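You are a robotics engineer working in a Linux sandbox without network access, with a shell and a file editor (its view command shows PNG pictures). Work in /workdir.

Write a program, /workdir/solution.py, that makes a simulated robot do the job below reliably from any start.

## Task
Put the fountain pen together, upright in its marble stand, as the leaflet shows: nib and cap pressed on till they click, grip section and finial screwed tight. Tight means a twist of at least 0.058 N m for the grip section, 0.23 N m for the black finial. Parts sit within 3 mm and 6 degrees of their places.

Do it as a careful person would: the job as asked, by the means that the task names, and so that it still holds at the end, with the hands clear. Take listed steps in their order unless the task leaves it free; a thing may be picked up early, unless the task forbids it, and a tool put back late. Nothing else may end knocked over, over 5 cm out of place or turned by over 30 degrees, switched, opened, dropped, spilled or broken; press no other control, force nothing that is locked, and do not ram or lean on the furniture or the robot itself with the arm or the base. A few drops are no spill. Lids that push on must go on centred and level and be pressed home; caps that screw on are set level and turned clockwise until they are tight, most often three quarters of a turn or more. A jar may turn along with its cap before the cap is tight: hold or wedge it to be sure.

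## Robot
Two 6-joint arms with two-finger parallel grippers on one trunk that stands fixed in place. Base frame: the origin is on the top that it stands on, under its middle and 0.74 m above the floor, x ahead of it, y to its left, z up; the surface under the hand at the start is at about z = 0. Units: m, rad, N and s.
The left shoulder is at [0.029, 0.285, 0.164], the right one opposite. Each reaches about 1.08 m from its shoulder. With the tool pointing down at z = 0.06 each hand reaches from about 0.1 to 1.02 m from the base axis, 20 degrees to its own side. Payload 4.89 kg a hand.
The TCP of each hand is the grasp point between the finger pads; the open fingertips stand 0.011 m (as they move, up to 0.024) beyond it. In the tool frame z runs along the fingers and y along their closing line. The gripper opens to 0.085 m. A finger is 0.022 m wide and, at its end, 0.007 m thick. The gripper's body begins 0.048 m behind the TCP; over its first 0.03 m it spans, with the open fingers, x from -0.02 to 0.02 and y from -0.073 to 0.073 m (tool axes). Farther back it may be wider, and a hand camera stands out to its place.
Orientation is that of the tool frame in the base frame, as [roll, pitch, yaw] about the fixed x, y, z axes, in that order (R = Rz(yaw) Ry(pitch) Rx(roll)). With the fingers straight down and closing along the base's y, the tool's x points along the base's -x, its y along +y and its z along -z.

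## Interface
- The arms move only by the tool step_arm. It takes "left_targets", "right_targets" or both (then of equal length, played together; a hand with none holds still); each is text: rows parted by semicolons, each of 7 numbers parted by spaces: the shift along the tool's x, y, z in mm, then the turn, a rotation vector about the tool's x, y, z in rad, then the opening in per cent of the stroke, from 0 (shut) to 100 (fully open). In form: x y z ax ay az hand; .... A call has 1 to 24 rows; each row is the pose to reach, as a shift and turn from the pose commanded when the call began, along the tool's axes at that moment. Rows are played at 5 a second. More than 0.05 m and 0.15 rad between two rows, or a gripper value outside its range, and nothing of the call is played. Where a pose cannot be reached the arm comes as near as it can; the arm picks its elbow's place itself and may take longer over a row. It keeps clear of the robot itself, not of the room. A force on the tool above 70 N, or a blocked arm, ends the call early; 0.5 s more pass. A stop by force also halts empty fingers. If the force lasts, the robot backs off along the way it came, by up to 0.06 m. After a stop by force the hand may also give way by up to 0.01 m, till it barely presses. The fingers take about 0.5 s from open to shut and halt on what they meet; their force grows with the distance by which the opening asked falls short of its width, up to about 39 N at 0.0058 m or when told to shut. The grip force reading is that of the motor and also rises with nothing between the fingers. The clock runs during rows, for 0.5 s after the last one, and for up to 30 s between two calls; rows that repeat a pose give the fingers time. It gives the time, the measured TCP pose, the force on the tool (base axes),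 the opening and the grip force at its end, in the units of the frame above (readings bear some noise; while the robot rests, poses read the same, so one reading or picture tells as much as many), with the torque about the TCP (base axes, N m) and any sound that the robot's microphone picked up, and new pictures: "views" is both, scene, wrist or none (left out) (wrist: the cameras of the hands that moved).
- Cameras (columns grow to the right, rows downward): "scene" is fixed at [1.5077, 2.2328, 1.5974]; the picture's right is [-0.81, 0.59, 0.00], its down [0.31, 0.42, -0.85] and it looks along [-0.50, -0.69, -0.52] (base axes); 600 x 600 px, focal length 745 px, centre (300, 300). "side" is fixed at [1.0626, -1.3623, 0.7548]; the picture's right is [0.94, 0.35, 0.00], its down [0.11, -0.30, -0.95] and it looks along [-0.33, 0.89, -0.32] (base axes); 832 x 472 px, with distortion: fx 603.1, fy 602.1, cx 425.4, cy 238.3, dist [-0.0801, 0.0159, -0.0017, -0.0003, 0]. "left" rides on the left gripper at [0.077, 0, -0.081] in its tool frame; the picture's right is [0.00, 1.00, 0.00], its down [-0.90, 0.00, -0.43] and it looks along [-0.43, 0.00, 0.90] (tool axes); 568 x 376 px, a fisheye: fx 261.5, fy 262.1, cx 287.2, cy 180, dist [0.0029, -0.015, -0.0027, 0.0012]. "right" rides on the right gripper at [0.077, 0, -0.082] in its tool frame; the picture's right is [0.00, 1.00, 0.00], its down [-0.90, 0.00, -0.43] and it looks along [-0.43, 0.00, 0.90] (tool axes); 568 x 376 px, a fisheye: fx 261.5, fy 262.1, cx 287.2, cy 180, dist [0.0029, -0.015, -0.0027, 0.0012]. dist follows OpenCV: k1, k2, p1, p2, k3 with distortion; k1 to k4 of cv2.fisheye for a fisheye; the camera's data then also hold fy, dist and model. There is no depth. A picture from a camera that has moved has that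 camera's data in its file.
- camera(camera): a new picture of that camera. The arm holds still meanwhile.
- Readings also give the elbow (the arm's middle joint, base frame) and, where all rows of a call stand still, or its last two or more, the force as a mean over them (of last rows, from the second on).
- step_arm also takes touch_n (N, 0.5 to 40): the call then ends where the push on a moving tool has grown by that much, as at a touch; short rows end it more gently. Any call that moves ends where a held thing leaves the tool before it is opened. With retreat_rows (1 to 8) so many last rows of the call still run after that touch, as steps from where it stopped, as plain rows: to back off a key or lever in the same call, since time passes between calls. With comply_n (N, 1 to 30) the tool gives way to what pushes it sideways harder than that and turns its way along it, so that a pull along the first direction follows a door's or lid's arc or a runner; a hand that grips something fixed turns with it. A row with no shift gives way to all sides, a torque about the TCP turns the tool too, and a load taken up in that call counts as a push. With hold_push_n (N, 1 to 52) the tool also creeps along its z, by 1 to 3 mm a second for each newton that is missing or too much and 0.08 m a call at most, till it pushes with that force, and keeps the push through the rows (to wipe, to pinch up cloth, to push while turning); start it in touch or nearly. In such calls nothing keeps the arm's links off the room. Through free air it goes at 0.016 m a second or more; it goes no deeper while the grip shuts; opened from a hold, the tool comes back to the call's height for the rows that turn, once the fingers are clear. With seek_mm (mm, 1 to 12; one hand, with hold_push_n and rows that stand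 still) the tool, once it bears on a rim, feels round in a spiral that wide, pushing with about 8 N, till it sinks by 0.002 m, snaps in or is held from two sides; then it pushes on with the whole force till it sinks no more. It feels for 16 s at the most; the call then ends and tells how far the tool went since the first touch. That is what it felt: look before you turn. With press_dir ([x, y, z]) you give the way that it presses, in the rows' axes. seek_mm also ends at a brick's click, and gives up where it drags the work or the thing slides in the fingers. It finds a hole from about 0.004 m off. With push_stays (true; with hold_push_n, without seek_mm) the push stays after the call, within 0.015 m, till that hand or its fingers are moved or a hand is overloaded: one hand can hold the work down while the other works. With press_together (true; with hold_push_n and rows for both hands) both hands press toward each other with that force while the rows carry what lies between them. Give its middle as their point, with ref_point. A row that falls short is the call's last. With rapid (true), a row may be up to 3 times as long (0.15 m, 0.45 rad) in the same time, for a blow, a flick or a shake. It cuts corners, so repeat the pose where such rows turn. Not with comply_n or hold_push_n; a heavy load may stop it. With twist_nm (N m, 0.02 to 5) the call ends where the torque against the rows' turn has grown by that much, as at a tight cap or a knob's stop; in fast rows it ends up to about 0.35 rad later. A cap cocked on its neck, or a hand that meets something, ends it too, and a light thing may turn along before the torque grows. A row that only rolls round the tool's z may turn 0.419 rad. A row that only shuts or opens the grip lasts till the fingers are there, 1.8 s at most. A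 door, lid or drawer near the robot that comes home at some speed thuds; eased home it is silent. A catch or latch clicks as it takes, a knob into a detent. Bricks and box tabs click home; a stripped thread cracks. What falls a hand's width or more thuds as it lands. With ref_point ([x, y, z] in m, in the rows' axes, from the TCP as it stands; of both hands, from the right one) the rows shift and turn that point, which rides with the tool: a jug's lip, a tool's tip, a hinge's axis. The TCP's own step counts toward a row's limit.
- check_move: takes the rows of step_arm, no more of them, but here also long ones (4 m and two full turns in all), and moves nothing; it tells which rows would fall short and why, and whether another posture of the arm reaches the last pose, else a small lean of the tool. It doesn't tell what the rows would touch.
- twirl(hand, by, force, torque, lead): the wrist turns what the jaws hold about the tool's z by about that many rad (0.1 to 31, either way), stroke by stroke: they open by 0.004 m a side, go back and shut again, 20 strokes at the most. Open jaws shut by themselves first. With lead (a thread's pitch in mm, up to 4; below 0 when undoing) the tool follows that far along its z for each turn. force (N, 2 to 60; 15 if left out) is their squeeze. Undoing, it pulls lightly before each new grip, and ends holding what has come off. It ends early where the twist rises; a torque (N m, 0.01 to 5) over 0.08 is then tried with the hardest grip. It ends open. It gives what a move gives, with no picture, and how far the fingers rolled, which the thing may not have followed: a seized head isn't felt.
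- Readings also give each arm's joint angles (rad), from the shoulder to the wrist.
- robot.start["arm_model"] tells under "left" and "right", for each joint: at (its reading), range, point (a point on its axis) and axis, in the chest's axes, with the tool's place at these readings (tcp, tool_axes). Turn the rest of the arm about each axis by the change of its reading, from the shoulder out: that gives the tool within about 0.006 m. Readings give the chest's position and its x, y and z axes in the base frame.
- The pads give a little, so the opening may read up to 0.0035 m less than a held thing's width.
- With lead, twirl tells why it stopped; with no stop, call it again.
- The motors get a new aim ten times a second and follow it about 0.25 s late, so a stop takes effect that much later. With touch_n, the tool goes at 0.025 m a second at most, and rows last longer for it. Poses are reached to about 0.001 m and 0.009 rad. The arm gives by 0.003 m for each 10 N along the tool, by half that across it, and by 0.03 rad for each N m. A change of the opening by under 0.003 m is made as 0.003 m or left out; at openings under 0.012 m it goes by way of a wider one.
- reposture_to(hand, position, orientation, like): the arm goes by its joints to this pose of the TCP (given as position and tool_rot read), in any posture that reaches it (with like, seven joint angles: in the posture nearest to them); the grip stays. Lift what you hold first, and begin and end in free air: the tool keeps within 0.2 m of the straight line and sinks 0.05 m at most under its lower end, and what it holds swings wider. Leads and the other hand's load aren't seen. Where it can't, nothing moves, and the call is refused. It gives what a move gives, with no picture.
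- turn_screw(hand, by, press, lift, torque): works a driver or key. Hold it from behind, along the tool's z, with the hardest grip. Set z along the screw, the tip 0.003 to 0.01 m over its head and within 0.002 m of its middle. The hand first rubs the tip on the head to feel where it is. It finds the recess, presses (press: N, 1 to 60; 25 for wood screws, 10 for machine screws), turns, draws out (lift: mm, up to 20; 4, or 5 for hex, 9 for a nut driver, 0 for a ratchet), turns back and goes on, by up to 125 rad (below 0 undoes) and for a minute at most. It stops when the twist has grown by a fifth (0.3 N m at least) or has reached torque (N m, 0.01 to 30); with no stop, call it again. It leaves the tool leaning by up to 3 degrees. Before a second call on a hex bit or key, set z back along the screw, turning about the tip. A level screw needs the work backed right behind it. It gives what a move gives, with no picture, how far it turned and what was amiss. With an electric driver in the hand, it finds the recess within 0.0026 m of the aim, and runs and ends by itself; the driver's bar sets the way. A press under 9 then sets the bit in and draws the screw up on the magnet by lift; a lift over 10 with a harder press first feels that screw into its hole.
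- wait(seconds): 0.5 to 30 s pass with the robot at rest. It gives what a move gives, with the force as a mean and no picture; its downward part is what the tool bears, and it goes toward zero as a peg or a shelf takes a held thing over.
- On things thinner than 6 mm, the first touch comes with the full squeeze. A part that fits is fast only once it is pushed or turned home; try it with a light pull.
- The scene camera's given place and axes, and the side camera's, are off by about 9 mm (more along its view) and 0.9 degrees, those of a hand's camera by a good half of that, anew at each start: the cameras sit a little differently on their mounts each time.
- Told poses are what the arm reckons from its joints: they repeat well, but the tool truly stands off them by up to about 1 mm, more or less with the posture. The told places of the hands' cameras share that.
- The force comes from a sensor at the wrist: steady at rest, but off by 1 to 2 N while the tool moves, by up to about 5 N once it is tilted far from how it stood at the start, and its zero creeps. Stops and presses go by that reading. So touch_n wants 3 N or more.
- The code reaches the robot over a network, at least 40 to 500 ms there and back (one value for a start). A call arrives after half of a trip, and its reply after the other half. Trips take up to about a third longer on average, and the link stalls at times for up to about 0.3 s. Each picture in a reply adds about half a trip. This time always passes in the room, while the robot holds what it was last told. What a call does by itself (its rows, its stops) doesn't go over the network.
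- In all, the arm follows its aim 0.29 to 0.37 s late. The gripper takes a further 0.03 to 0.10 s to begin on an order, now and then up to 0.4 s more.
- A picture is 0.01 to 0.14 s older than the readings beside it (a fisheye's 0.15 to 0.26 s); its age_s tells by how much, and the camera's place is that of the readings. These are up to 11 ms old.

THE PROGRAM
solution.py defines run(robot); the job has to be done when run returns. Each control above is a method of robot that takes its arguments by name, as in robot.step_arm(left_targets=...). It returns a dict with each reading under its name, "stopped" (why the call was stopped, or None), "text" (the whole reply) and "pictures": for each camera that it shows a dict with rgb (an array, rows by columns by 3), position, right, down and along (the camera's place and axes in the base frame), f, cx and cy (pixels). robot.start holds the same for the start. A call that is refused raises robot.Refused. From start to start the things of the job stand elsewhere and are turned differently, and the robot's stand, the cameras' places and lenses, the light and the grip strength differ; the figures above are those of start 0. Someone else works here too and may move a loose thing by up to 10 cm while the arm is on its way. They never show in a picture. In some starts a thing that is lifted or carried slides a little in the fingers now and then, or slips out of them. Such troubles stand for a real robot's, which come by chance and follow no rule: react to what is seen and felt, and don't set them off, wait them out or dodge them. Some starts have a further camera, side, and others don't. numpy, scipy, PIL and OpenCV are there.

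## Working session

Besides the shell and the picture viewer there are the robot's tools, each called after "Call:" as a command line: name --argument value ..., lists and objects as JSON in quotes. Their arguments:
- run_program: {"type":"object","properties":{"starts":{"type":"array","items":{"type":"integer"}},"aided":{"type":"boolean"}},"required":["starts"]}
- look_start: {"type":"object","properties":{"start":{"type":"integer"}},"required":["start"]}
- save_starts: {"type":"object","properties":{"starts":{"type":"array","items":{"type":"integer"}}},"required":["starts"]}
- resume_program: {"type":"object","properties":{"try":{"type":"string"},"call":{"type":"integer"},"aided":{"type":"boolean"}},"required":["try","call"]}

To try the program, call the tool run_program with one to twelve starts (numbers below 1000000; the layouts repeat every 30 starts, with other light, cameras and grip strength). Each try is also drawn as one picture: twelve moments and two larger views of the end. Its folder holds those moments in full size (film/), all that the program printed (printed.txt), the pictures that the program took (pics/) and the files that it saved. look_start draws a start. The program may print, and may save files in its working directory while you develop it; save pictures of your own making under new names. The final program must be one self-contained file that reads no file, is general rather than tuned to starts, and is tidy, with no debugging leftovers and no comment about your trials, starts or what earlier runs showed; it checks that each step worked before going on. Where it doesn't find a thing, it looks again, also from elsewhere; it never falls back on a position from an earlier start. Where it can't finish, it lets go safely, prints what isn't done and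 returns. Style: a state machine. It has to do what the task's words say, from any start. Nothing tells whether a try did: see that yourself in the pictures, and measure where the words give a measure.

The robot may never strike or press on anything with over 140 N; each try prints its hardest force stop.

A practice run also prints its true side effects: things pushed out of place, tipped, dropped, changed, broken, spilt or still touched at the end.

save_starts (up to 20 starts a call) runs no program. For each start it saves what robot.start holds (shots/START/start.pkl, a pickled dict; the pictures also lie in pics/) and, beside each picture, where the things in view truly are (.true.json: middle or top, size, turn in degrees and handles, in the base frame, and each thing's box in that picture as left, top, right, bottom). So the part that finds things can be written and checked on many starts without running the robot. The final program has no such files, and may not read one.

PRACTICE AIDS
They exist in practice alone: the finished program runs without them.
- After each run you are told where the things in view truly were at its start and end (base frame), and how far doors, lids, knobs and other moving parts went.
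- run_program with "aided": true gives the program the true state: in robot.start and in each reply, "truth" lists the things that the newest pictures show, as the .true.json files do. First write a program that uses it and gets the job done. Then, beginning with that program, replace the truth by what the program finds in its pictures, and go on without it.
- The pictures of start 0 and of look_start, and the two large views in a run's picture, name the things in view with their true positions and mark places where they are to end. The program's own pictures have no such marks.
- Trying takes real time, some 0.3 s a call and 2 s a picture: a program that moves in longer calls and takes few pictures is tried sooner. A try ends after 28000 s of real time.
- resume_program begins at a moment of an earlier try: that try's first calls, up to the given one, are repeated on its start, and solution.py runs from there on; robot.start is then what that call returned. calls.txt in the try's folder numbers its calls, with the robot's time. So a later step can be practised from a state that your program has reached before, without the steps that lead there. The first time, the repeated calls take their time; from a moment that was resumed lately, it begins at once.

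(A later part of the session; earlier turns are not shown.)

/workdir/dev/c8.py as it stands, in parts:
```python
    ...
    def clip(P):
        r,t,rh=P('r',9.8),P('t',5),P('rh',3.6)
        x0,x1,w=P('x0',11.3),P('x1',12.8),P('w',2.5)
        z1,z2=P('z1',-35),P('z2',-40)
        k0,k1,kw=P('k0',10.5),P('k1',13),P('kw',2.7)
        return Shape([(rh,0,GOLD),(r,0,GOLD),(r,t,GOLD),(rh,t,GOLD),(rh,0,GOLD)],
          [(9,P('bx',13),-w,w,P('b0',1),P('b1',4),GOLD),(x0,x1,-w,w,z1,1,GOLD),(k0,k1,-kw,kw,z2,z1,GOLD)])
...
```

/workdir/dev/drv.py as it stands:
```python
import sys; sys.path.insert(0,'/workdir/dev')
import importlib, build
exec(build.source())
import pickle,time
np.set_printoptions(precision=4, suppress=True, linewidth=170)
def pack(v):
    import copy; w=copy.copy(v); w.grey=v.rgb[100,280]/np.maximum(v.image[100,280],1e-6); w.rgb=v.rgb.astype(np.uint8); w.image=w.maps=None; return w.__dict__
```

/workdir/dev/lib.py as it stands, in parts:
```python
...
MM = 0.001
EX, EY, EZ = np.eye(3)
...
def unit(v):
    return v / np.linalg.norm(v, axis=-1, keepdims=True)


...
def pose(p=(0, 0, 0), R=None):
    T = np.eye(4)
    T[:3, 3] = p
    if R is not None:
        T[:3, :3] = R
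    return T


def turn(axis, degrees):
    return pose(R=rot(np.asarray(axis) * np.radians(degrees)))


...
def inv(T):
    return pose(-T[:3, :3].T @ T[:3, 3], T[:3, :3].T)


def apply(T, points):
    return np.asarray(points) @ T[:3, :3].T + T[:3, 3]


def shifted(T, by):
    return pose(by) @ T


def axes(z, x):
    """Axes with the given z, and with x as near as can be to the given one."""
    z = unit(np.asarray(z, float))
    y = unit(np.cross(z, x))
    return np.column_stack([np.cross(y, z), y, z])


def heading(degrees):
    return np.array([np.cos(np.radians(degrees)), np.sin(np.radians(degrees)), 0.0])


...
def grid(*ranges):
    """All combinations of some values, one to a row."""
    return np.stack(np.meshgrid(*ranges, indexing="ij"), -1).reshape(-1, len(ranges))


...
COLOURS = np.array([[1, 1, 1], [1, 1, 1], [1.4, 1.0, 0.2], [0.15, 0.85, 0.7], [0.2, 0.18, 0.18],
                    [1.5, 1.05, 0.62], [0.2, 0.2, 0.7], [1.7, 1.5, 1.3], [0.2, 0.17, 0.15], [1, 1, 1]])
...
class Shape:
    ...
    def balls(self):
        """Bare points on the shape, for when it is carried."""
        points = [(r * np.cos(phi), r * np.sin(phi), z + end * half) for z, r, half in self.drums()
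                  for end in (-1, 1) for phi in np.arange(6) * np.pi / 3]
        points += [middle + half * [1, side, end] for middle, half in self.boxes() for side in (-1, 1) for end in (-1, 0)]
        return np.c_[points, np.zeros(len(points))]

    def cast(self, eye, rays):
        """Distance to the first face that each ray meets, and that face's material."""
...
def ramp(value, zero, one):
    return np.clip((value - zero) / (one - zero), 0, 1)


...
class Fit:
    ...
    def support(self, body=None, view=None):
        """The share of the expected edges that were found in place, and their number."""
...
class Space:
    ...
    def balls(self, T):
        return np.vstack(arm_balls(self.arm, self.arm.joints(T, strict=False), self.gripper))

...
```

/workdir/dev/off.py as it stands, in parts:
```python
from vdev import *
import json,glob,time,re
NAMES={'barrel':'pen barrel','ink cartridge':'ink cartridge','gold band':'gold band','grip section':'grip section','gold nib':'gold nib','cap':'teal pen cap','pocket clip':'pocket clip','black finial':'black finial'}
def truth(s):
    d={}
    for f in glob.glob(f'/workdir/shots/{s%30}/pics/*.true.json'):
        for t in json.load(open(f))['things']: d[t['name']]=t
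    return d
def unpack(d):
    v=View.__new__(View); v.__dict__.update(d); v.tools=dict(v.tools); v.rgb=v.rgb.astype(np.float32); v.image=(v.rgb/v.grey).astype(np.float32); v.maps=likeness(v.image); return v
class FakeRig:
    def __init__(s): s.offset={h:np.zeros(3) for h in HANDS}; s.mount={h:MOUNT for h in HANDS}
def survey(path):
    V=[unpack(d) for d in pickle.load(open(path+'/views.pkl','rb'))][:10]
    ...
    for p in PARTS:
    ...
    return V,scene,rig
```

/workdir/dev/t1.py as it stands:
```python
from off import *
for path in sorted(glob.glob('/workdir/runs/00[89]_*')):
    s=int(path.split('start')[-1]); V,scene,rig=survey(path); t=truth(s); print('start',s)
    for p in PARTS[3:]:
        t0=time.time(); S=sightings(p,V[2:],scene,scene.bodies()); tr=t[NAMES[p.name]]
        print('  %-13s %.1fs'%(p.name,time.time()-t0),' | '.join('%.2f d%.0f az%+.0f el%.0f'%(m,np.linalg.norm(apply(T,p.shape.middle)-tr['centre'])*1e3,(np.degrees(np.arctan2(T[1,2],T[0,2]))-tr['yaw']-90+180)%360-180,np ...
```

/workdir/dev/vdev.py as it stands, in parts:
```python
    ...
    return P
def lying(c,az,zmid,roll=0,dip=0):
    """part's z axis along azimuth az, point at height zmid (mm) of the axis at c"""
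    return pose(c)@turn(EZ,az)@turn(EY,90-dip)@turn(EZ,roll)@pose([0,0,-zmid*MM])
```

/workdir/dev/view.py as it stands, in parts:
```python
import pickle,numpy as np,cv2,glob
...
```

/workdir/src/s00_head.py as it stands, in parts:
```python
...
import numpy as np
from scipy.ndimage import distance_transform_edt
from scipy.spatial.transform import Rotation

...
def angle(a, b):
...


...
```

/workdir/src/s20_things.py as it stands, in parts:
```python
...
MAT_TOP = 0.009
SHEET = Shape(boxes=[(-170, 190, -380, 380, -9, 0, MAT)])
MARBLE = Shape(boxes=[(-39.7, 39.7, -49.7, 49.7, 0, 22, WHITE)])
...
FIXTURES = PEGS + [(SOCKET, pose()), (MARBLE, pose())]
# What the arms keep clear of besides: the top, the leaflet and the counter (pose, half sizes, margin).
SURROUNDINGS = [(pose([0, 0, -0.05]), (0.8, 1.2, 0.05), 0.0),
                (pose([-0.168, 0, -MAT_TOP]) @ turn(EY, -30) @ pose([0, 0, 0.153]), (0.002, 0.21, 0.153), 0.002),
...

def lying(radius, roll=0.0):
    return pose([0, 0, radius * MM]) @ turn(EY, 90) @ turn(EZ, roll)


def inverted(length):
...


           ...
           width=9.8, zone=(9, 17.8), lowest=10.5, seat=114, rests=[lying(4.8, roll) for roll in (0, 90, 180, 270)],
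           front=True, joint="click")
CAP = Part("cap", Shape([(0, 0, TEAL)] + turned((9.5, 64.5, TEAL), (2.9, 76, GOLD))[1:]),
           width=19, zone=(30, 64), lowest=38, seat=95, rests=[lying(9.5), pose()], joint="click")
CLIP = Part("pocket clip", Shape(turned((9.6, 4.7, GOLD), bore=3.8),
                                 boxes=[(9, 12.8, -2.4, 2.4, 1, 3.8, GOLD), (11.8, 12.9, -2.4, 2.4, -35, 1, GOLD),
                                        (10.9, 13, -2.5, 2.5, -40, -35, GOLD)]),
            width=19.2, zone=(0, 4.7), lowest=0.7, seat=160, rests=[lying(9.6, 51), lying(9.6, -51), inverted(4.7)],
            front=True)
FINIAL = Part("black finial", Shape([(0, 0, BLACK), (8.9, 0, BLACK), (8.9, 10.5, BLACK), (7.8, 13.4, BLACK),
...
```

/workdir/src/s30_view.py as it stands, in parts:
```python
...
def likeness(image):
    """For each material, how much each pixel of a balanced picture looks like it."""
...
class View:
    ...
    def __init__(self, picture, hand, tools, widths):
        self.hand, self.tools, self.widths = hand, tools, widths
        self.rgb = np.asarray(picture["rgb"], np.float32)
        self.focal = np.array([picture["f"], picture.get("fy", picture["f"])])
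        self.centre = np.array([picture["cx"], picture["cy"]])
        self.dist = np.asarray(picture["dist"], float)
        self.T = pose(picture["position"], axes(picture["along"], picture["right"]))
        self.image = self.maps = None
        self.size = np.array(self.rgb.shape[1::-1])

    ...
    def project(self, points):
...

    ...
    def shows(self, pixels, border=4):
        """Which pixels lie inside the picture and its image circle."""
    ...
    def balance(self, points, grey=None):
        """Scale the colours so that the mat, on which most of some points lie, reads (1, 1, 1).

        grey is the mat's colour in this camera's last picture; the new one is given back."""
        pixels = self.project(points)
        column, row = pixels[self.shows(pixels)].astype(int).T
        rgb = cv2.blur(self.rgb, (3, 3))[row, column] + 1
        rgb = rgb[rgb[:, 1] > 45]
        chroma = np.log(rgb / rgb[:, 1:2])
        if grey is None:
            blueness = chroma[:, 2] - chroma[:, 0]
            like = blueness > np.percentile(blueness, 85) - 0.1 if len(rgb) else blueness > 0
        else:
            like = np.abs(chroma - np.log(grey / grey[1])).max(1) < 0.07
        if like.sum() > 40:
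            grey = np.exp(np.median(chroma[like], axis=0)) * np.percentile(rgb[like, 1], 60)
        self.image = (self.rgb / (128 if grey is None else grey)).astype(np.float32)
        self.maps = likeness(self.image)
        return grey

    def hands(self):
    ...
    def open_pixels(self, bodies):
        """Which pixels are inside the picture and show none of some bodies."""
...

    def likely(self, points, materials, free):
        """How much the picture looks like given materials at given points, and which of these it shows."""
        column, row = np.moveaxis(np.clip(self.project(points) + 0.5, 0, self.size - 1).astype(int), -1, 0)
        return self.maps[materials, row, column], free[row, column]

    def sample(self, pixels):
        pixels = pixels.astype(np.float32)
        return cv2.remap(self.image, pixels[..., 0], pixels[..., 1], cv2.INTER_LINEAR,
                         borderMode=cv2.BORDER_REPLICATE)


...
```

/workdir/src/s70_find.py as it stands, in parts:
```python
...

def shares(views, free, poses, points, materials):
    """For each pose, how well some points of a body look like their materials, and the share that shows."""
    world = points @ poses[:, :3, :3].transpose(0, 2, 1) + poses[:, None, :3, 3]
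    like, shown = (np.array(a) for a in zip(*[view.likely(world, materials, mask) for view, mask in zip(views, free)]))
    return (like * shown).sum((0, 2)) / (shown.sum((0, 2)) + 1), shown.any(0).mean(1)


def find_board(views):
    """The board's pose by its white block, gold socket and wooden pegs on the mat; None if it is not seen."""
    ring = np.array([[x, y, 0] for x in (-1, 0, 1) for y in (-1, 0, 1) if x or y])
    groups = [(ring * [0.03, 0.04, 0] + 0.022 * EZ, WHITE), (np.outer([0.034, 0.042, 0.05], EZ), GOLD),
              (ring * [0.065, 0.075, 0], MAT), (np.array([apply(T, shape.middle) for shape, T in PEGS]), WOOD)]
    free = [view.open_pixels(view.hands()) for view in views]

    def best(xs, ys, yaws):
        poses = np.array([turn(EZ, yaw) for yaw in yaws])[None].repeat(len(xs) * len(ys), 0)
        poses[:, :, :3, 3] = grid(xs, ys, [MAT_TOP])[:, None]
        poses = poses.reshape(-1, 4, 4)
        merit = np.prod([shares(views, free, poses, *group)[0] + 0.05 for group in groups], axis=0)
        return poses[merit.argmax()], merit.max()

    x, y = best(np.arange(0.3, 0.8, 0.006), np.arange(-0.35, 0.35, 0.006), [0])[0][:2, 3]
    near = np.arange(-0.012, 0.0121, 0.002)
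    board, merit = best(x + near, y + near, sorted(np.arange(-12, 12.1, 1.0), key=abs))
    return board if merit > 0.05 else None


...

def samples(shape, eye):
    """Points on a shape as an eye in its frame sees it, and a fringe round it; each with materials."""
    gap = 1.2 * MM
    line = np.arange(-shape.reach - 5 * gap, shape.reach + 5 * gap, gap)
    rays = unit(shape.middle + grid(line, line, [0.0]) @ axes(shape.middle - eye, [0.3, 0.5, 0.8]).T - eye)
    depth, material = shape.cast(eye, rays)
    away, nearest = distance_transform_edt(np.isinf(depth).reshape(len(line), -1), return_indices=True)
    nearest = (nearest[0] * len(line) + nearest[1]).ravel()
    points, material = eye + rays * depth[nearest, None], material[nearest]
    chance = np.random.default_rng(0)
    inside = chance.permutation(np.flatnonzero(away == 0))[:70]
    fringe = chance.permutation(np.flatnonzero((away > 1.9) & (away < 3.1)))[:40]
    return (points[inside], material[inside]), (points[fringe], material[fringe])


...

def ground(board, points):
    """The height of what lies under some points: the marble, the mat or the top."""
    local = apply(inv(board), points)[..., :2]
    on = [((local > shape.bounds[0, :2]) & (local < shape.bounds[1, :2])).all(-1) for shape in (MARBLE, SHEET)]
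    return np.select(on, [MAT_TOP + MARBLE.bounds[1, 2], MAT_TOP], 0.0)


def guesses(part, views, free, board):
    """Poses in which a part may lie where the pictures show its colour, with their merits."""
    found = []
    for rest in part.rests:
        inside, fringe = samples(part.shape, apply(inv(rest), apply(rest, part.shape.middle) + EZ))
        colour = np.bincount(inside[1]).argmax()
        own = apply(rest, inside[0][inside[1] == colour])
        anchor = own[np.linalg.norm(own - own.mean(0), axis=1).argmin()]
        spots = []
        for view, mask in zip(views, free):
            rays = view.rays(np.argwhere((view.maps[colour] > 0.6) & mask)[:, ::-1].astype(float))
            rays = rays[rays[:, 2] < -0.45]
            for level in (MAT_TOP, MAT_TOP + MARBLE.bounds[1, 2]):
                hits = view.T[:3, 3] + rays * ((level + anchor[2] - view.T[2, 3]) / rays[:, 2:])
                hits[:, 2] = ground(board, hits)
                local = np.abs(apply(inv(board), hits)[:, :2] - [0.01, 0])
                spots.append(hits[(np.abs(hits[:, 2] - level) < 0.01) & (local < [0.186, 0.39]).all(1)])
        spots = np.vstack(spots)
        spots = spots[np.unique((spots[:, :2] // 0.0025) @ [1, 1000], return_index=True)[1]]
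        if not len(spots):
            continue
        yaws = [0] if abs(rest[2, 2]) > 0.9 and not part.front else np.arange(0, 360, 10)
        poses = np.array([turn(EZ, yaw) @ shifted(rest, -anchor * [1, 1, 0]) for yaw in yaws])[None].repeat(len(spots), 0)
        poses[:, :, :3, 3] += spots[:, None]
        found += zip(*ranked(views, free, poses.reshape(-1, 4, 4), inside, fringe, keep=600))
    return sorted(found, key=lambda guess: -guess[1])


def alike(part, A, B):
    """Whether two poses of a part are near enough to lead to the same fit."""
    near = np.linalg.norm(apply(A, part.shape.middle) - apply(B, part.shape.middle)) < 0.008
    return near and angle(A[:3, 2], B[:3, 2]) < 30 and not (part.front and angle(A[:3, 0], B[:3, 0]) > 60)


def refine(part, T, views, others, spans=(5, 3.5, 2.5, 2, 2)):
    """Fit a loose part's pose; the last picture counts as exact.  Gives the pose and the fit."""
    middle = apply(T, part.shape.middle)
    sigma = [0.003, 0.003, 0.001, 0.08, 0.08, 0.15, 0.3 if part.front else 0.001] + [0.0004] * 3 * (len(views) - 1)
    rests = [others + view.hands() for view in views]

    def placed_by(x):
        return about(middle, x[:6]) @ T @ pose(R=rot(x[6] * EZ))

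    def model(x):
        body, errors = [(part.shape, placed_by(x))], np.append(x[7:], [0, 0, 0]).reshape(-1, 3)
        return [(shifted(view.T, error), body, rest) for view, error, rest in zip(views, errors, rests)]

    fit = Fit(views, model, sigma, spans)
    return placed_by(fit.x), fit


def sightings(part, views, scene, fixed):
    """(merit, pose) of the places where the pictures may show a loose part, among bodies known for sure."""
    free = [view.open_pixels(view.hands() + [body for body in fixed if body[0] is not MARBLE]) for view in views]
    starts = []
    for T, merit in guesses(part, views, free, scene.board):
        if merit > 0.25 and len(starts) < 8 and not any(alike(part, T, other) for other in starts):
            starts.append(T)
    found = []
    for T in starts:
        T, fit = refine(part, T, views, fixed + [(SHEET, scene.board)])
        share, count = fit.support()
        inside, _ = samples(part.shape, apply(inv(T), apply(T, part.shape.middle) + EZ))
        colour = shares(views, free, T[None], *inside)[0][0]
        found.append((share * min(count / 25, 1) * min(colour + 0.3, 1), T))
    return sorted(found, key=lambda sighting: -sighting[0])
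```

View /workdir/tmp/a.png

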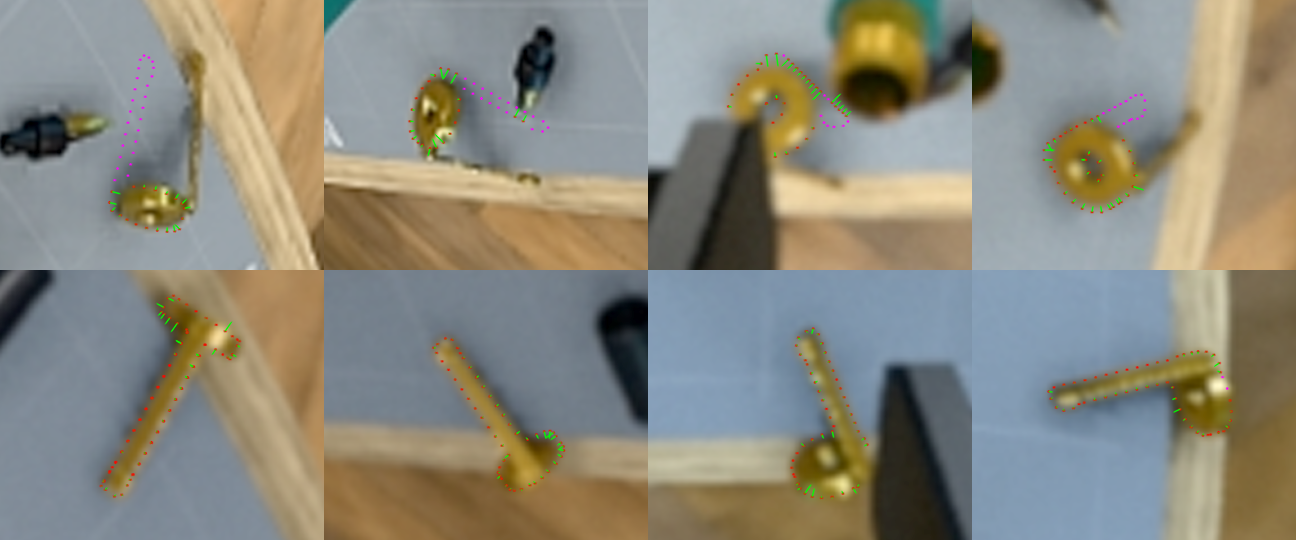

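```bash
cd /workdir && python - <<'EOF'
s=open('src/s70_find.py').read()
a=s.index('def samples(shape'); b=s.index('def ground(')
s=s[:a]+'''class Looks:
    """Points on a shape as it shows from one side, and a fringe round it, each with its material."""

    def __init__(self, shape, T, eye=None):
        eye = apply(inv(T), apply(T, shape.middle) + EZ if eye is None else eye)
        gap = min(1.2 * MM, shape.reach / 25)
        line = np.arange(-shape.reach - 4 * MM, shape.reach + 4 * MM, gap)
        rays = unit(shape.middle + grid(line, line, [0.0]) @ axes(shape.middle - eye, [0.3, 0.5, 0.8]).T - eye)
        depth, material = shape.cast(eye, rays)
        away, nearest = distance_transform_edt(np.isinf(depth).reshape(len(line), -1), gap, return_indices=True)
        nearest = (nearest[0] * len(line) + nearest[1]).ravel()
        points, material = eye + rays * depth[nearest, None], material[nearest]
        areas = np.bincount(material[away.ravel() == 0], minlength=len(COLOURS))
        chance = np.random.default_rng(0)

        def some(where, count):
            weight = where.ravel() / np.sqrt(areas[material] + 1)
            chosen = chance.choice(len(points), count, p=weight / weight.sum())
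            return points[chosen], material[chosen]

        self.inside, self.fringe = some(away == 0, 70), some((away > 2 * MM) & (away < 3.6 * MM), 40)
        self.colour = areas.argmax()
        own = self.inside[0][self.inside[1] == self.colour]
        self.anchor = own[np.linalg.norm(own - own.mean(0), axis=1).argmin()]

    def merits(self, views, free, poses, skip=1):
        """How well each of some poses suits the pictures' colours; roughly if points are skipped."""
        like, shown = shares(views, free, poses, *(a[::skip] for a in self.inside))
        return like * np.minimum(shown + 0.4, 1) - 0.7 * shares(views, free, poses, *(a[::skip] for a in self.fringe))[0]

    def polish(self, views, free, T, sigma, rounds=5):
        """The best pose near a given one; sigma tells how far to look, by shift and turn about the anchor."""
        chance = np.random.default_rng(0)
        for scale in 0.75 ** np.arange(rounds):
            steps = chance.normal(0, 1, (160, 6)) * sigma * scale * (np.arange(160) > 0)[:, None]
            anchor = apply(T, self.anchor)
            moves = np.tile(np.eye(4), (len(steps), 1, 1))
            moves[:, :3, :3] = Rotation.from_rotvec(steps[:, 3:]).as_matrix()
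            moves[:, :3, 3] = anchor + steps[:, :3] - moves[:, :3, :3] @ anchor
            merits = self.merits(views, free, moves @ T)
            T = moves[merits.argmax()] @ T
        return T, merits.max()


'''+s[b:]
a=s.index('def guesses(part'); b=s.index('def alike(')
s=s[:a]+'''def sunk(part, T, board):
    """How deep a part in some pose would reach into what lies under it."""
    points = apply(T, part.shape.balls()[:, :3])
    inset = [ground(board, points + by) for by in 3 * MM * np.array([EX, -EX, EY, -EY])]
    return (np.min(inset, axis=0) - points[:, 2]).max()


def guesses(part, views, free, board):
    """(merit, pose, looks) for the ways in which a part may lie where the pictures show its colour."""
    found = []
    for rest in part.rests:
        looks = Looks(part.shape, rest)
        anchor = apply(rest, looks.anchor)
        spots = []
        for view, mask in zip(views, free):
            rays = view.rays(np.argwhere((view.maps[looks.colour] > 0.6) & mask)[:, ::-1].astype(float))
            rays = rays[rays[:, 2] < -0.45]
            for level in (0.0, MAT_TOP, MAT_TOP + MARBLE.bounds[1, 2]):
                hits = view.T[:3, 3] + rays * ((level + anchor[2] - view.T[2, 3]) / rays[:, 2:])
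                hits[:, 2] = level
                local = np.abs(apply(inv(board), hits)[:, :2] - [0.01, 0])
                spots.append(hits[(np.abs(ground(board, hits) - level) < MM) & (local < [0.2, 0.5]).all(1)])
        spots = np.vstack(spots)
        spots = spots[np.unique((spots[:, :2] // 0.0025) @ [1, 1000], return_index=True)[1]]
        if not len(spots):
            continue
        at_spots = np.tile(pose(anchor[2] * EZ), (len(spots), 1, 1))
        at_spots[:, :3, 3] += spots
        core = shares(views, free, at_spots, 1.2 * MM * np.array([EX, -EX, EY, -EY]), looks.colour)[0]
        round_it = shares(views, free, at_spots, 0.016 * np.array([heading(a) for a in range(0, 360, 30)]), looks.colour)[0]
        spots = spots[np.argsort(round_it - core)[:260]]
        yaws = [0] if abs(rest[2, 2]) > 0.99 and not part.front else np.arange(0, 360, 12)
        poses = np.array([turn(EZ, yaw) @ shifted(rest, -anchor * [1, 1, 0]) for yaw in yaws])[None].repeat(len(spots), 0)
        poses[:, :, :3, 3] += spots[:, None]
        poses = poses.reshape(-1, 4, 4)
        poses = poses[np.argsort(-looks.merits(views, free, poses, skip=4))[:300]]
        found += [(merit, T, looks) for merit, T in zip(looks.merits(views, free, poses), poses)]
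    return sorted(found, key=lambda guess: -guess[0])


'''+s[b:]
a=s.index('    starts = []\n')
s=s[:a]+'''    starts, fitted = [], []
    for merit, T, looks in guesses(part, views, free, scene.board):
        if merit > 0.15 and len(starts) < 12 and not any(alike(part, T, other) for other, _ in starts):
            starts.append((T, looks))
    tilt = 0.25 if part is CLIP else 0.06
    polished = [(*looks.polish(views, free, T, [0.0015] * 3 + [tilt, tilt, 0.12]), looks) for T, looks in starts]
    found = []
    for T, merit, looks in sorted(polished, key=lambda start: -start[1]):
        if len(fitted) == 6 or any(alike(part, T, other) for other in fitted):
            continue
        fitted.append(T)
        T, fit = refine(part, T, views, fixed + [(SHEET, scene.board)])
        share, count = fit.support()
        colour = shares(views, free, T[None], *looks.inside)[0][0]
        resting = ramp(abs(sunk(part, T, scene.board)), 0.02, 0.004) * ramp(sunk(part, T, scene.board), 0.006, 0.002)
        found.append((share * min(count / 25, 1) * (0.3 + 0.7 * colour) * resting, T))
    return sorted(found, key=lambda sighting: -sighting[0])
'''
open('src/s70_find.py','w').write(s)
s=open('src/s20_things.py').read()
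s=s.replace('''def lying(radius, roll=0.0):
    return pose([0, 0, radius * MM]) @ turn(EY, 90) @ turn(EZ, roll)''','''def lying(radius, roll=0.0, rise=0.0):
    return pose([0, 0, radius * MM * np.cos(np.radians(rise))]) @ turn(EY, 90 - rise) @ turn(EZ, roll)''')
s=s.replace("rests=[lying(9.6, 51), lying(9.6, -51), inverted(4.7)],\n            front=True)","front=True,\n            rests=[lying(9.6, 51), lying(9.6, -51), lying(9.6, 115, 17), lying(9.6, -115, 17), lying(9.6, 180, 27),\n                   inverted(4.7)])")
s=s.replace("SURROUNDINGS = [(pose([0, 0, -0.05]), (0.8, 1.2, 0.05), 0.0),","SURROUNDINGS = [(pose([0, 0, -0.05 - MAT_TOP]), (0.8, 1.2, 0.05), 0.0), (pose([0.01, 0, -0.05]), (0.18, 0.38, 0.05), 0.0),")
s=s.replace("the top, the leaflet","the top, the mat, the leaflet")
open('src/s20_things.py','w').write(s)
EOF
cd dev && sed -i 's/^def lying(c,az/def lying_at(c,az/' vdev.py && python t1.py
```

```text
start 0
  grip section  1.7s 0.64 d1 az+176 el2 | 0.00 d7 az-1 el-8 | 0.00 d116 az+10 el-10 | 0.00 d113 az+74 el5 | 0.00 d115 az+103 el9
  gold nib      2.4s 0.04 d186 az+31 el1 | 0.04 d5 az+4 el-10 | 0.00 d187 az+87 el-5 | 0.00 d187 az+87 el-10 | 0.00 d187 az+37 el-6
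  cap           1.6s 0.69 d2 az+1 el0 | 0.55 d13 az-179 el-0 | 0.42 d11 az+0 el-0 | 0.28 d14 az+1 el1 | 0.28 d3 az-179 el-1
  pocket clip   2.5s 0.11 d5 az+179 el4 | 0.04 d40 az+13 el-14 | 0.03 d39 az+2 el-30 | 0.02 d5 az+171 el-24 | 0.02 d5 az+172 el-27
  black finial  1.6s 0.78 d1 az+113 el85 | 0.03 d116 az-50 el3 | 0.00 d7 az+67 el-0 | 0.00 d7 az+104 el-4 | 0.00 d6 az-25 el9
start 20
  grip section  1.4s 0.12 d8 az+180 el-6 | 0.06 d190 az+17 el8 | 0.00 d4 az+175 el6 | 0.00 d7 az-3 el5 | 0.00 d180 az+148 el16
  gold nib      2.1s 0.55 d2 az-1 el-2 | 0.53 d2 az+0 el-2 | 0.24 d409 az+177 el11 | 0.19 d4 az-2 el-8 | 0.14 d410 az+147 el-4
  cap           1.3s 0.36 d3 az-180 el2 | 0.30 d8 az-180 el2 | 0.29 d14 az+1 el-3 | 0.14 d23 az+1 el-3 | 0.03 d37 az+107 el77
  pocket clip   2.3s 0.27 d542 az-33 el8 | 0.16 d548 az-26 el-5 | 0.08 d530 az-166 el-64 | 0.05 d547 az-58 el23 | 0.03 d534 az-168 el-54
  black finial  1.5s 0.21 d5 az-84 el-1 | 0.18 d5 az+109 el-0 | 0.12 d4 az-45 el6 | 0.02 d4 az-157 el73 | 0.01 d5 az+56 el11
start 13
  grip section  1.7s 0.79 d1 az-176 el-0 | 0.61 d1 az+5 el3 | 0.18 d165 az+33 el-11 | 0.16 d157 az+104 el-2 | 0.02 d165 az-148 el6
  gold nib      2.3s 0.25 d145 az+117 el-4 | 0.24 d145 az+110 el0 | 0.21 d137 az+82 el-6 | 0.20 d144 az+144 el-2 | 0.18 d140 az+90 el3
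  cap           1.5s 0.75 d1 az-179 el1 | 0.52 d9 az-179 el2 | 0.21 d13 az+1 el0 | 0.00 d81 az+100 el70 | 0.00 d18 az-177 el8
  pocket clip   2.3s 0.22 d11 az-167 el28 | 0.13 d12 az+170 el-59 | 0.05 d12 az+159 el-48 | 0.03 d9 az-179 el16 | 0.00 d9 az+166 el-48
  black finial  1.5s 0.65 d1 az-166 el82 | 0.54 d2 az-31 el10 | 0.46 d2 az+48 el21 | 0.38 d3 az-72 el6 | 0.30 d6 az-18 el-89
start 19
  grip section  1.6s 0.51 d2 az+177 el5 | 0.18 d476 az+135 el7 | 0.16 d478 az-31 el-4 | 0.00 d9 az+0 el-7 | 0.00 d500 az-15 el-8
  gold nib      2.2s 0.48 d0 az+179 el2 | 0.42 d1 az+179 el5 | 0.20 d497 az-169 el-9 | 0.17 d498 az-20 el-5 | 0.11 d502 az+169 el1
  cap           1.6s 0.72 d1 az-180 el-0 | 0.52 d11 az+0 el0 | 0.39 d10 az-180 el-0 | 0.00 d275 az+94 el83 | 0.00 d21 az+6 el11
  pocket clip   2.4s 0.23 d153 az-120 el-77 | 0.13 d162 az-20 el16 | 0.12 d28 az-57 el-60 | 0.10 d157 az+1 el8 | 0.00 d7 az+175 el3
  black finial  1.5s 0.28 d4 az+177 el3 | 0.27 d4 az-40 el7 | 0.25 d4 az-94 el10 | 0.00 d6 az+122 el-9 | 0.00 d7 az+151 el-88
start 21
  grip section  1.6s 0.75 d1 az-3 el-1 | 0.59 d1 az+177 el3 | 0.15 d215 az+130 el5 | 0.06 d90 az+61 el5 | 0.00 d85 az-20 el5
  gold nib      2.2s 0.62 d2 az-179 el-3 | 0.46 d0 az+180 el3 | 0.43 d2 az-178 el-3 | 0.40 d2 az-177 el-1 | 0.04 d13 az-6 el3
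  cap           1.4s 0.71 d2 az-179 el1 | 0.45 d9 az-179 el1 | 0.44 d12 az-3 el4 | 0.40 d20 az-0 el1 | 0.36 d14 az+1 el-1
  pocket clip   2.2s 0.26 d22 az-2 el-1 | 0.24 d12 az+3 el-8 | 0.04 d16 az+1 el-8 | 0.04 d346 az+80 el-67 | 0.03 d355 az+91 el-73
  black finial  1.6s 0.22 d5 az+113 el-0 | 0.19 d5 az-125 el-2 | 0.19 d3 az+163 el10 | 0.00 d6 az-71 el-7 | 0.00 d7 az-26 el-1
start 25
  grip section  1.5s 0.69 d1 az-176 el-1 | 0.34 d235 az+172 el-69 | 0.32 d7 az+3 el-3 | 0.28 d236 az-10 el80 | 0.11 d239 az-2 el-16
  gold nib      2.1s 0.55 d2 az+2 el-6 | 0.39 d2 az+1 el-1 | 0.18 d4 az+4 el-10 | 0.17 d351 az-109 el7 | 0.16 d17 az-179 el5
  cap           1.3s 0.64 d2 az-179 el1 | 0.49 d12 az+0 el-1 | 0.30 d13 az-179 el-0 | 0.15 d42 az+146 el78 | 0.11 d25 az+0 el-2
  pocket clip   2.4s 0.22 d31 az-145 el-71 | 0.17 d29 az-104 el-70 | 0.17 d29 az+179 el-71 | 0.16 d33 az-161 el-74 | 0.14 d32 az+157 el-59
  black finial  1.5s 0.66 d4 az+170 el78 | 0.44 d4 az-4 el-7 | 0.39 d4 az-145 el-4 | 0.36 d2 az+52 el-2 | 0.34 d4 az-57 el3
start 4
  grip section  1.6s 0.68 d2 az-4 el-1 | 0.48 d2 az+176 el4 | 0.19 d38 az-38 el2 | 0.07 d40 az+76 el11 | 0.07 d31 az+165 el3
  gold nib      2.2s 0.53 d2 az-179 el-1 | 0.39 d1 az-178 el1 | 0.17 d187 az+112 el-2 | 0.17 d186 az+143 el-2 | 0.14 d233 az-59 el2
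  cap           1.3s 0.71 d2 az-180 el0 | 0.58 d13 az+0 el-1 | 0.43 d8 az-180 el-0 | 0.43 d6 az+0 el-1 | 0.33 d12 az+180 el2
  pocket clip   2.2s 0.41 d2 az+11 el36 | 0.39 d39 az-174 el-30 | 0.23 d32 az-119 el-67 | 0.19 d39 az-168 el-26 | 0.00 d25 az-91 el38
  black finial  1.6s 0.79 d1 az-17 el85 | 0.26 d4 az+117 el-1 | 0.00 d7 az-113 el3 | 0.00 d9 az-80 el1 | 0.00 d7 az+58 el-2
start 8
  grip section  1.6s 0.78 d1 az-176 el-1 | 0.53 d2 az+4 el0 | 0.12 d316 az+157 el8 | 0.11 d326 az-77 el11 | 0.03 d318 az-178 el5
  gold nib      2.2s 0.68 d2 az-179 el-2 | 0.51 d1 az-179 el1 | 0.48 d1 az-179 el3 | 0.39 d3 az-177 el-5 | 0.11 d97 az-105 el-8
  cap           1.5s 0.70 d3 az-179 el-0 | 0.67 d3 az-179 el-1 | 0.57 d12 az+1 el0 | 0.39 d9 az-179 el-0 | 0.39 d20 az+0 el-1
  pocket clip   2.3s 0.19 d603 az+152 el12 | 0.12 d35 az-53 el-16 | 0.10 d36 az-35 el-52 | 0.08 d36 az-32 el-50 | 0.01 d32 az-56 el-66
  black finial  1.5s 0.45 d2 az-173 el3 | 0.43 d3 az+117 el1 | 0.27 d3 az+147 el9 | 0.20 d4 az+66 el9 | 0.00 d7 az-14 el-6
```

```bash
cd /workdir && python - <<'EOF'
s=open('src/s70_find.py').read()
a=s.index('def shares(views'); b=s.index('def find_board(')
s=s[:a]+'''class Search:
    """Scores poses of a body by the colours in some pictures, leaving out what other bodies hide."""

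    def __init__(self, views, hiding=()):
        self.views = views
        self.free = [view.open_pixels(view.hands() + list(hiding)) for view in views]

    def shares(self, poses, points, materials, surround=0.0):
        """For each pose, how well some points look like their materials (more than their surroundings do)."""
        world = points @ poses[:, :3, :3].transpose(0, 2, 1) + poses[:, None, :3, 3]
        like, shown = [], []
        for view, free in zip(self.views, self.free):
            column, row = np.moveaxis(np.clip(view.project(world) + 0.5, 0, view.size - 1).astype(int), -1, 0)
            like.append(view.maps[materials, row, column] - surround * view.broad[materials, row // 4, column // 4])
            shown.append(free[row, column])
        like, shown = np.array(like), np.array(shown)
        return (like * shown).sum((0, 2)) / (shown.sum((0, 2)) + 0.1) * np.minimum(shown.any(0).mean(1) + 0.4, 1)

    def polish(self, T, points, materials, pivot, sigma):
        """The best pose near a given one; sigma tells how far to look, by shift and by turn about a pivot."""
        chance = np.random.default_rng(0)
        for scale in 0.75 ** np.arange(6):
            steps = chance.normal(0, 1, (200, 6)) * sigma * scale * (np.arange(200) > 0)[:, None]
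            point = apply(T, pivot)
            moves = np.tile(np.eye(4), (len(steps), 1, 1))
            moves[:, :3, :3] = Rotation.from_rotvec(steps[:, 3:]).as_matrix()
            moves[:, :3, 3] = point + steps[:, :3] - moves[:, :3, :3] @ point
            T = moves[self.shares(moves @ T, points, materials).argmax()] @ T
        return T


'''+s[b:]
s=s.replace("    free = [view.open_pixels(view.hands()) for view in views]\n","    search = Search(views)\n")
s=s.replace("shares(views, free, poses, *group)[0] + 0.05","search.shares(poses, *group) + 0.05")
a=s.index('class Looks:'); b=s.index('def ground(')
s=s[:a]+'''def surface(shape, T, eye=None):
    """Points on a shape as an eye sees it (one from above if none is given), and their materials."""
    eye = apply(inv(T), apply(T, shape.middle) + EZ if eye is None else eye)
    line = np.linspace(-shape.reach, shape.reach, 70)
    rays = unit(shape.middle + grid(line, line, [0.0]) @ axes(shape.middle - eye, [0.3, 0.5, 0.8]).T - eye)
    depth, material = shape.cast(eye, rays)
    hit = np.flatnonzero(np.isfinite(depth))
    weight = np.bincount(material[hit])[material[hit]] ** -0.5
    chosen = np.random.default_rng(0).choice(hit, 64, p=weight / weight.sum())
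    return eye + rays[chosen] * depth[chosen, None], material[chosen]


'''+s[b:]
a=s.index('def guesses(part'); b=s.index('def alike(')
s=s[:a]+'''def guesses(part, search, board):
    """(merit, pose) for the ways in which a part may lie where the pictures show its colour."""
    found = []
    for rest in part.rests:
        points, materials = surface(part.shape, rest)
        colour = np.bincount(materials).argmax()
        own = apply(rest, points[materials == colour])
        anchor = own[np.linalg.norm(own - own.mean(0), axis=1).argmin()]
        spots = []
        for view, free in zip(search.views, search.free):
            rays = view.rays(np.argwhere((view.maps[colour] > 0.6) & free)[:, ::-1].astype(float))
            rays = rays[rays[:, 2] < -0.45]
            for level in (0.0, MAT_TOP, MAT_TOP + MARBLE.bounds[1, 2]):
                hits = view.T[:3, 3] + rays * ((level + anchor[2] - view.T[2, 3]) / rays[:, 2:])
                hits[:, 2] = level
                local = np.abs(apply(inv(board), hits)[:, :2] - [0.01, 0])
                spots.append(hits[(np.abs(ground(board, hits) - level) < MM) & (local < [0.2, 0.5]).all(1)])
        spots = np.vstack(spots)
        spots = spots[np.unique((spots[:, :2] // 0.0025) @ [1, 1000], return_index=True)[1]]
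        if not len(spots):
            continue
        at_spots = np.tile(pose(anchor[2] * EZ), (len(spots), 1, 1))
        at_spots[:, :3, 3] += spots
        spots = spots[np.argsort(-search.shares(at_spots, MM * np.array([EX, -EX, EY, -EY]), colour, 1.0))[:300]]
        yaws = [0] if abs(rest[2, 2]) > 0.99 and not part.front else np.arange(0, 360, 10)
        poses = np.array([turn(EZ, yaw) @ shifted(rest, -anchor * [1, 1, 0]) for yaw in yaws])[None].repeat(len(spots), 0)
        poses[:, :, :3, 3] += spots[:, None]
        rough = search.shares(poses.reshape(-1, 4, 4), points[:16], materials[:16], 1.0).reshape(len(spots), -1)
        poses = poses[np.arange(len(spots))[:, None], np.argsort(-rough)[:, :3]].reshape(-1, 4, 4)
        found += zip(search.shares(poses, points, materials, 1.0), poses)
    return sorted(found, key=lambda guess: -guess[0])


'''+s[b:]
a=s.index('def alike('); b=s.index('def refine(')
s=s[:a]+'''def apart(part, A, B):
    return np.linalg.norm(apply(A, part.shape.middle) - apply(B, part.shape.middle))


def alike(part, A, B):
    """Whether two poses of a part are near enough to lead to the same fit."""
    turned_alike = angle(A[:3, 2], B[:3, 2]) < 30 and not (part.front and angle(A[:3, 0], B[:3, 0]) > 50)
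    return turned_alike and apart(part, A, B) < 0.007


'''+s[b:]
a=s.index('def sightings(')
s=s[:a]+'''def sightings(part, search, board, fixed):
    """(merit, pose) of the places where the pictures may show a loose part, among bodies known for sure."""
    starts, found = [], []
    for merit, T in guesses(part, search, board):
        if merit < 0.15 or len(starts) == 16:
            break
        near = [other for other in starts if apart(part, T, other) < 0.035]
        if len(near) < 6 and not any(alike(part, T, other) for other in near):
            starts.append(T)
    for T in starts:
        middle = apply(T, part.shape.middle)
        distances = [np.linalg.norm(view.T[:3, 3] - middle) for view in search.views]
        views = [search.views[i] for i in np.argsort(distances) if search.shows(i, middle)][:3]
        if not views:
            continue
        if part is CLIP:
            T = search.polish(T, *surface(part.shape, T), 2 * MM * EZ, [0.0015] * 3 + [0.2] * 3)
        T, fit = refine(part, T, views[::-1], fixed + [(SHEET, board)])
        share, count = fit.support()
        colour = search.shares(T[None], *surface(part.shape, T))[0]
        resting = ramp(sunk(part, T, board), -0.02, -0.004) * ramp(sunk(part, T, board), 0.007, 0.003)
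        found.append((share * min(count / 25, 1) * (0.3 + 0.7 * colour) * resting, T))
    return sorted(found, key=lambda sighting: -sighting[0])
'''
s=s.replace('''    def shares(self, poses''','''    def shows(self, index, point):
        view = self.views[index]
        column, row = np.clip(view.project(point), 0, view.size - 1).astype(int)
        return self.free[index][row, column]

    def shares(self, poses''')
open('src/s70_find.py','w').write(s)
s=open('src/s30_view.py').read()
a=s.index('    def likely(self'); b=s.index('    def sample(self')
s=s[:a]+s[b:]
s=s.replace('''        self.image = (self.rgb / (128 if grey is None else grey)).astype(np.float32)
        self.maps = likeness(self.image)
        return grey
''','''        self.develop(np.full(3, 128.0) if grey is None else grey)
        return grey

    def develop(self, grey):
        self.image = (self.rgb / grey).astype(np.float32)
        self.maps = likeness(self.image)
        reach = 0.02 * self.focal[0] / max(self.T[2, 3], 0.1) / 4
        self.broad = np.array([cv2.GaussianBlur(cv2.resize(m, tuple(self.size // 4 + 1), interpolation=cv2.INTER_AREA),
                                                (0, 0), reach) for m in self.maps])
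''').replace("self.image = self.maps = None","self.image = self.maps = self.broad = None")
open('src/s30_view.py','w').write(s)
s=open('src/s00_head.py').read().replace("from scipy.ndimage import distance_transform_edt\n",""); open('src/s00_head.py','w').write(s)
EOF
cd dev && sed -i 's/v.image=(v.rgb\/v.grey).astype(np.float32); v.maps=likeness(v.image)/v.develop(v.grey)/' off.py && sed -i 's/w.image=w.maps=None/w.image=w.maps=w.broad=None/' drv.py && sed -i 's/S=sightings(p,V\[2:\],scene,scene.bodies())/S=sightings(p,se,scene.board,scene.bodies())/; s/print(.start.,s)/print("start",s); se=Search(V[2:],[b for b in scene.bodies() if b[0] is not MARBLE])/; s/S\[:5\]/S[:3]/' t1.py && python t1.py
```

```text
start 0
  grip section  1.1s 0.79 d0 az-4 el-1 | 0.62 d0 az+176 el0 | 0.39 d4 az-5 el-0
  gold nib      1.7s 0.53 d0 az+0 el-0 | 0.47 d1 az+1 el-2 | 0.40 d1 az+3 el0
  cap           1.0s 0.65 d1 az+1 el0 | 0.65 d2 az+1 el1 | 0.54 d12 az-179 el0
  pocket clip   2.4s 0.28 d5 az+179 el3 | 0.19 d17 az+179 el2 | 0.14 d40 az-5 el-0
  black finial  1.0s 0.77 d0 az+161 el85 | 0.52 d0 az-17 el2 | 0.51 d0 az-49 el3
start 20
  grip section  1.2s 0.57 d1 az-3 el-0 | 0.56 d1 az-3 el-0 | 0.56 d0 az+177 el-2
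  gold nib      1.9s 0.56 d1 az+1 el2 | 0.47 d1 az+2 el-0 | 0.46 d1 az+1 el2
  cap           0.9s 0.65 d2 az-180 el1 | 0.65 d2 az-180 el1 | 0.61 d13 az-0 el-0
  pocket clip   2.9s 0.30 d2 az+179 el2 | 0.24 d540 az-106 el-24 | 0.22 d544 az-20 el1
  black finial  1.0s 0.76 d1 az+146 el90 | 0.42 d1 az-12 el1 | 0.38 d2 az-70 el-0
start 13
  grip section  0.9s 0.78 d0 az-176 el-1 | 0.63 d0 az+4 el-0 | 0.31 d7 az+3 el-0
  gold nib      1.4s 0.25 d295 az-86 el0 | 0.25 d205 az+161 el-0 | 0.24 d293 az+90 el-1
  cap           0.8s 0.74 d1 az-179 el1 | 0.70 d1 az-179 el1 | 0.56 d11 az+1 el-0
  pocket clip   2.6s 0.56 d2 az+179 el0 | 0.24 d339 az+142 el21 | 0.16 d330 az-6 el14
  black finial  1.1s 0.78 d1 az-87 el87 | 0.62 d2 az-21 el-0 | 0.53 d4 az+136 el-87
start 19
  grip section  1.2s 0.74 d1 az-4 el-1 | 0.64 d1 az+175 el1 | 0.49 d1 az-10 el3
  gold nib      2.0s 0.51 d1 az-179 el-1 | 0.45 d1 az-180 el1 | 0.38 d1 az-180 el1
  cap           1.2s 0.70 d1 az-180 el-0 | 0.54 d11 az+0 el0 | 0.46 d7 az-180 el-0
  pocket clip   3.1s 0.39 d159 az+11 el-9 | 0.27 d162 az-74 el-38 | 0.26 d134 az+153 el-32
  black finial  1.0s 0.82 d1 az-95 el90 | 0.56 d1 az-105 el2 | 0.50 d1 az-22 el1
start 21
  grip section  1.2s 0.73 d0 az-4 el1 | 0.69 d0 az-4 el2 | 0.57 d0 az+177 el-1
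  gold nib      1.9s 0.62 d1 az-179 el-1 | 0.45 d1 az-179 el-0 | 0.45 d0 az-180 el2
  cap           1.0s 0.70 d1 az-179 el1 | 0.70 d2 az-179 el1 | 0.56 d12 az+1 el-1
  pocket clip   2.3s 0.29 d10 az+4 el-7 | 0.22 d341 az+56 el-23 | 0.10 d331 az+59 el-16
  black finial  0.9s 0.72 d1 az-39 el89 | 0.40 d1 az-166 el2 | 0.39 d1 az+137 el0
start 25
  grip section  0.8s 0.69 d1 az-176 el-1 | 0.69 d1 az-176 el-0 | 0.65 d241 az-13 el-78
  gold nib      1.5s 0.56 d1 az+0 el-0 | 0.46 d1 az+2 el-2 | 0.39 d0 az+2 el1
  cap           1.0s 0.70 d2 az-179 el1 | 0.69 d2 az-179 el1 | 0.67 d1 az-179 el1
  pocket clip   2.7s 0.39 d4 az+9 el17 | 0.27 d8 az+8 el5 | 0.26 d17 az+9 el8
  black finial  0.8s 0.82 d1 az+176 el88 | 0.46 d1 az-32 el0 | 0.37 d1 az-62 el1
start 4
  grip section  1.2s 0.75 d0 az-4 el-2 | 0.62 d1 az+176 el2 | 0.24 d13 az+173 el0
  gold nib      1.8s 0.49 d1 az-179 el-2 | 0.43 d1 az-179 el-0 | 0.42 d1 az-179 el0
  cap           1.0s 0.73 d2 az+180 el0 | 0.72 d1 az+180 el1 | 0.64 d12 az+0 el-0
  pocket clip   2.4s 0.21 d34 az-128 el-49 | 0.18 d39 az-174 el-17 | 0.18 d38 az-146 el-20
  black finial  1.0s 0.83 d0 az+153 el88 | 0.56 d1 az+155 el-1 | 0.51 d1 az-165 el0
start 8
  grip section  1.1s 0.74 d1 az-177 el1 | 0.61 d1 az+3 el-1 | 0.31 d8 az-177 el0
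  gold nib      1.8s 0.70 d1 az-179 el0 | 0.50 d0 az-180 el1 | 0.50 d1 az-179 el0
  cap           1.0s 0.69 d1 az-179 el-1 | 0.53 d12 az+1 el1 | 0.53 d12 az+1 el1
  pocket clip   2.6s 0.18 d4 az-179 el-12 | 0.15 d5 az+172 el-12 | 0.13 d598 az-4 el11
  black finial  1.0s 0.86 d0 az+23 el89 | 0.56 d1 az+134 el-2 | 0.54 d0 az+166 el2
```

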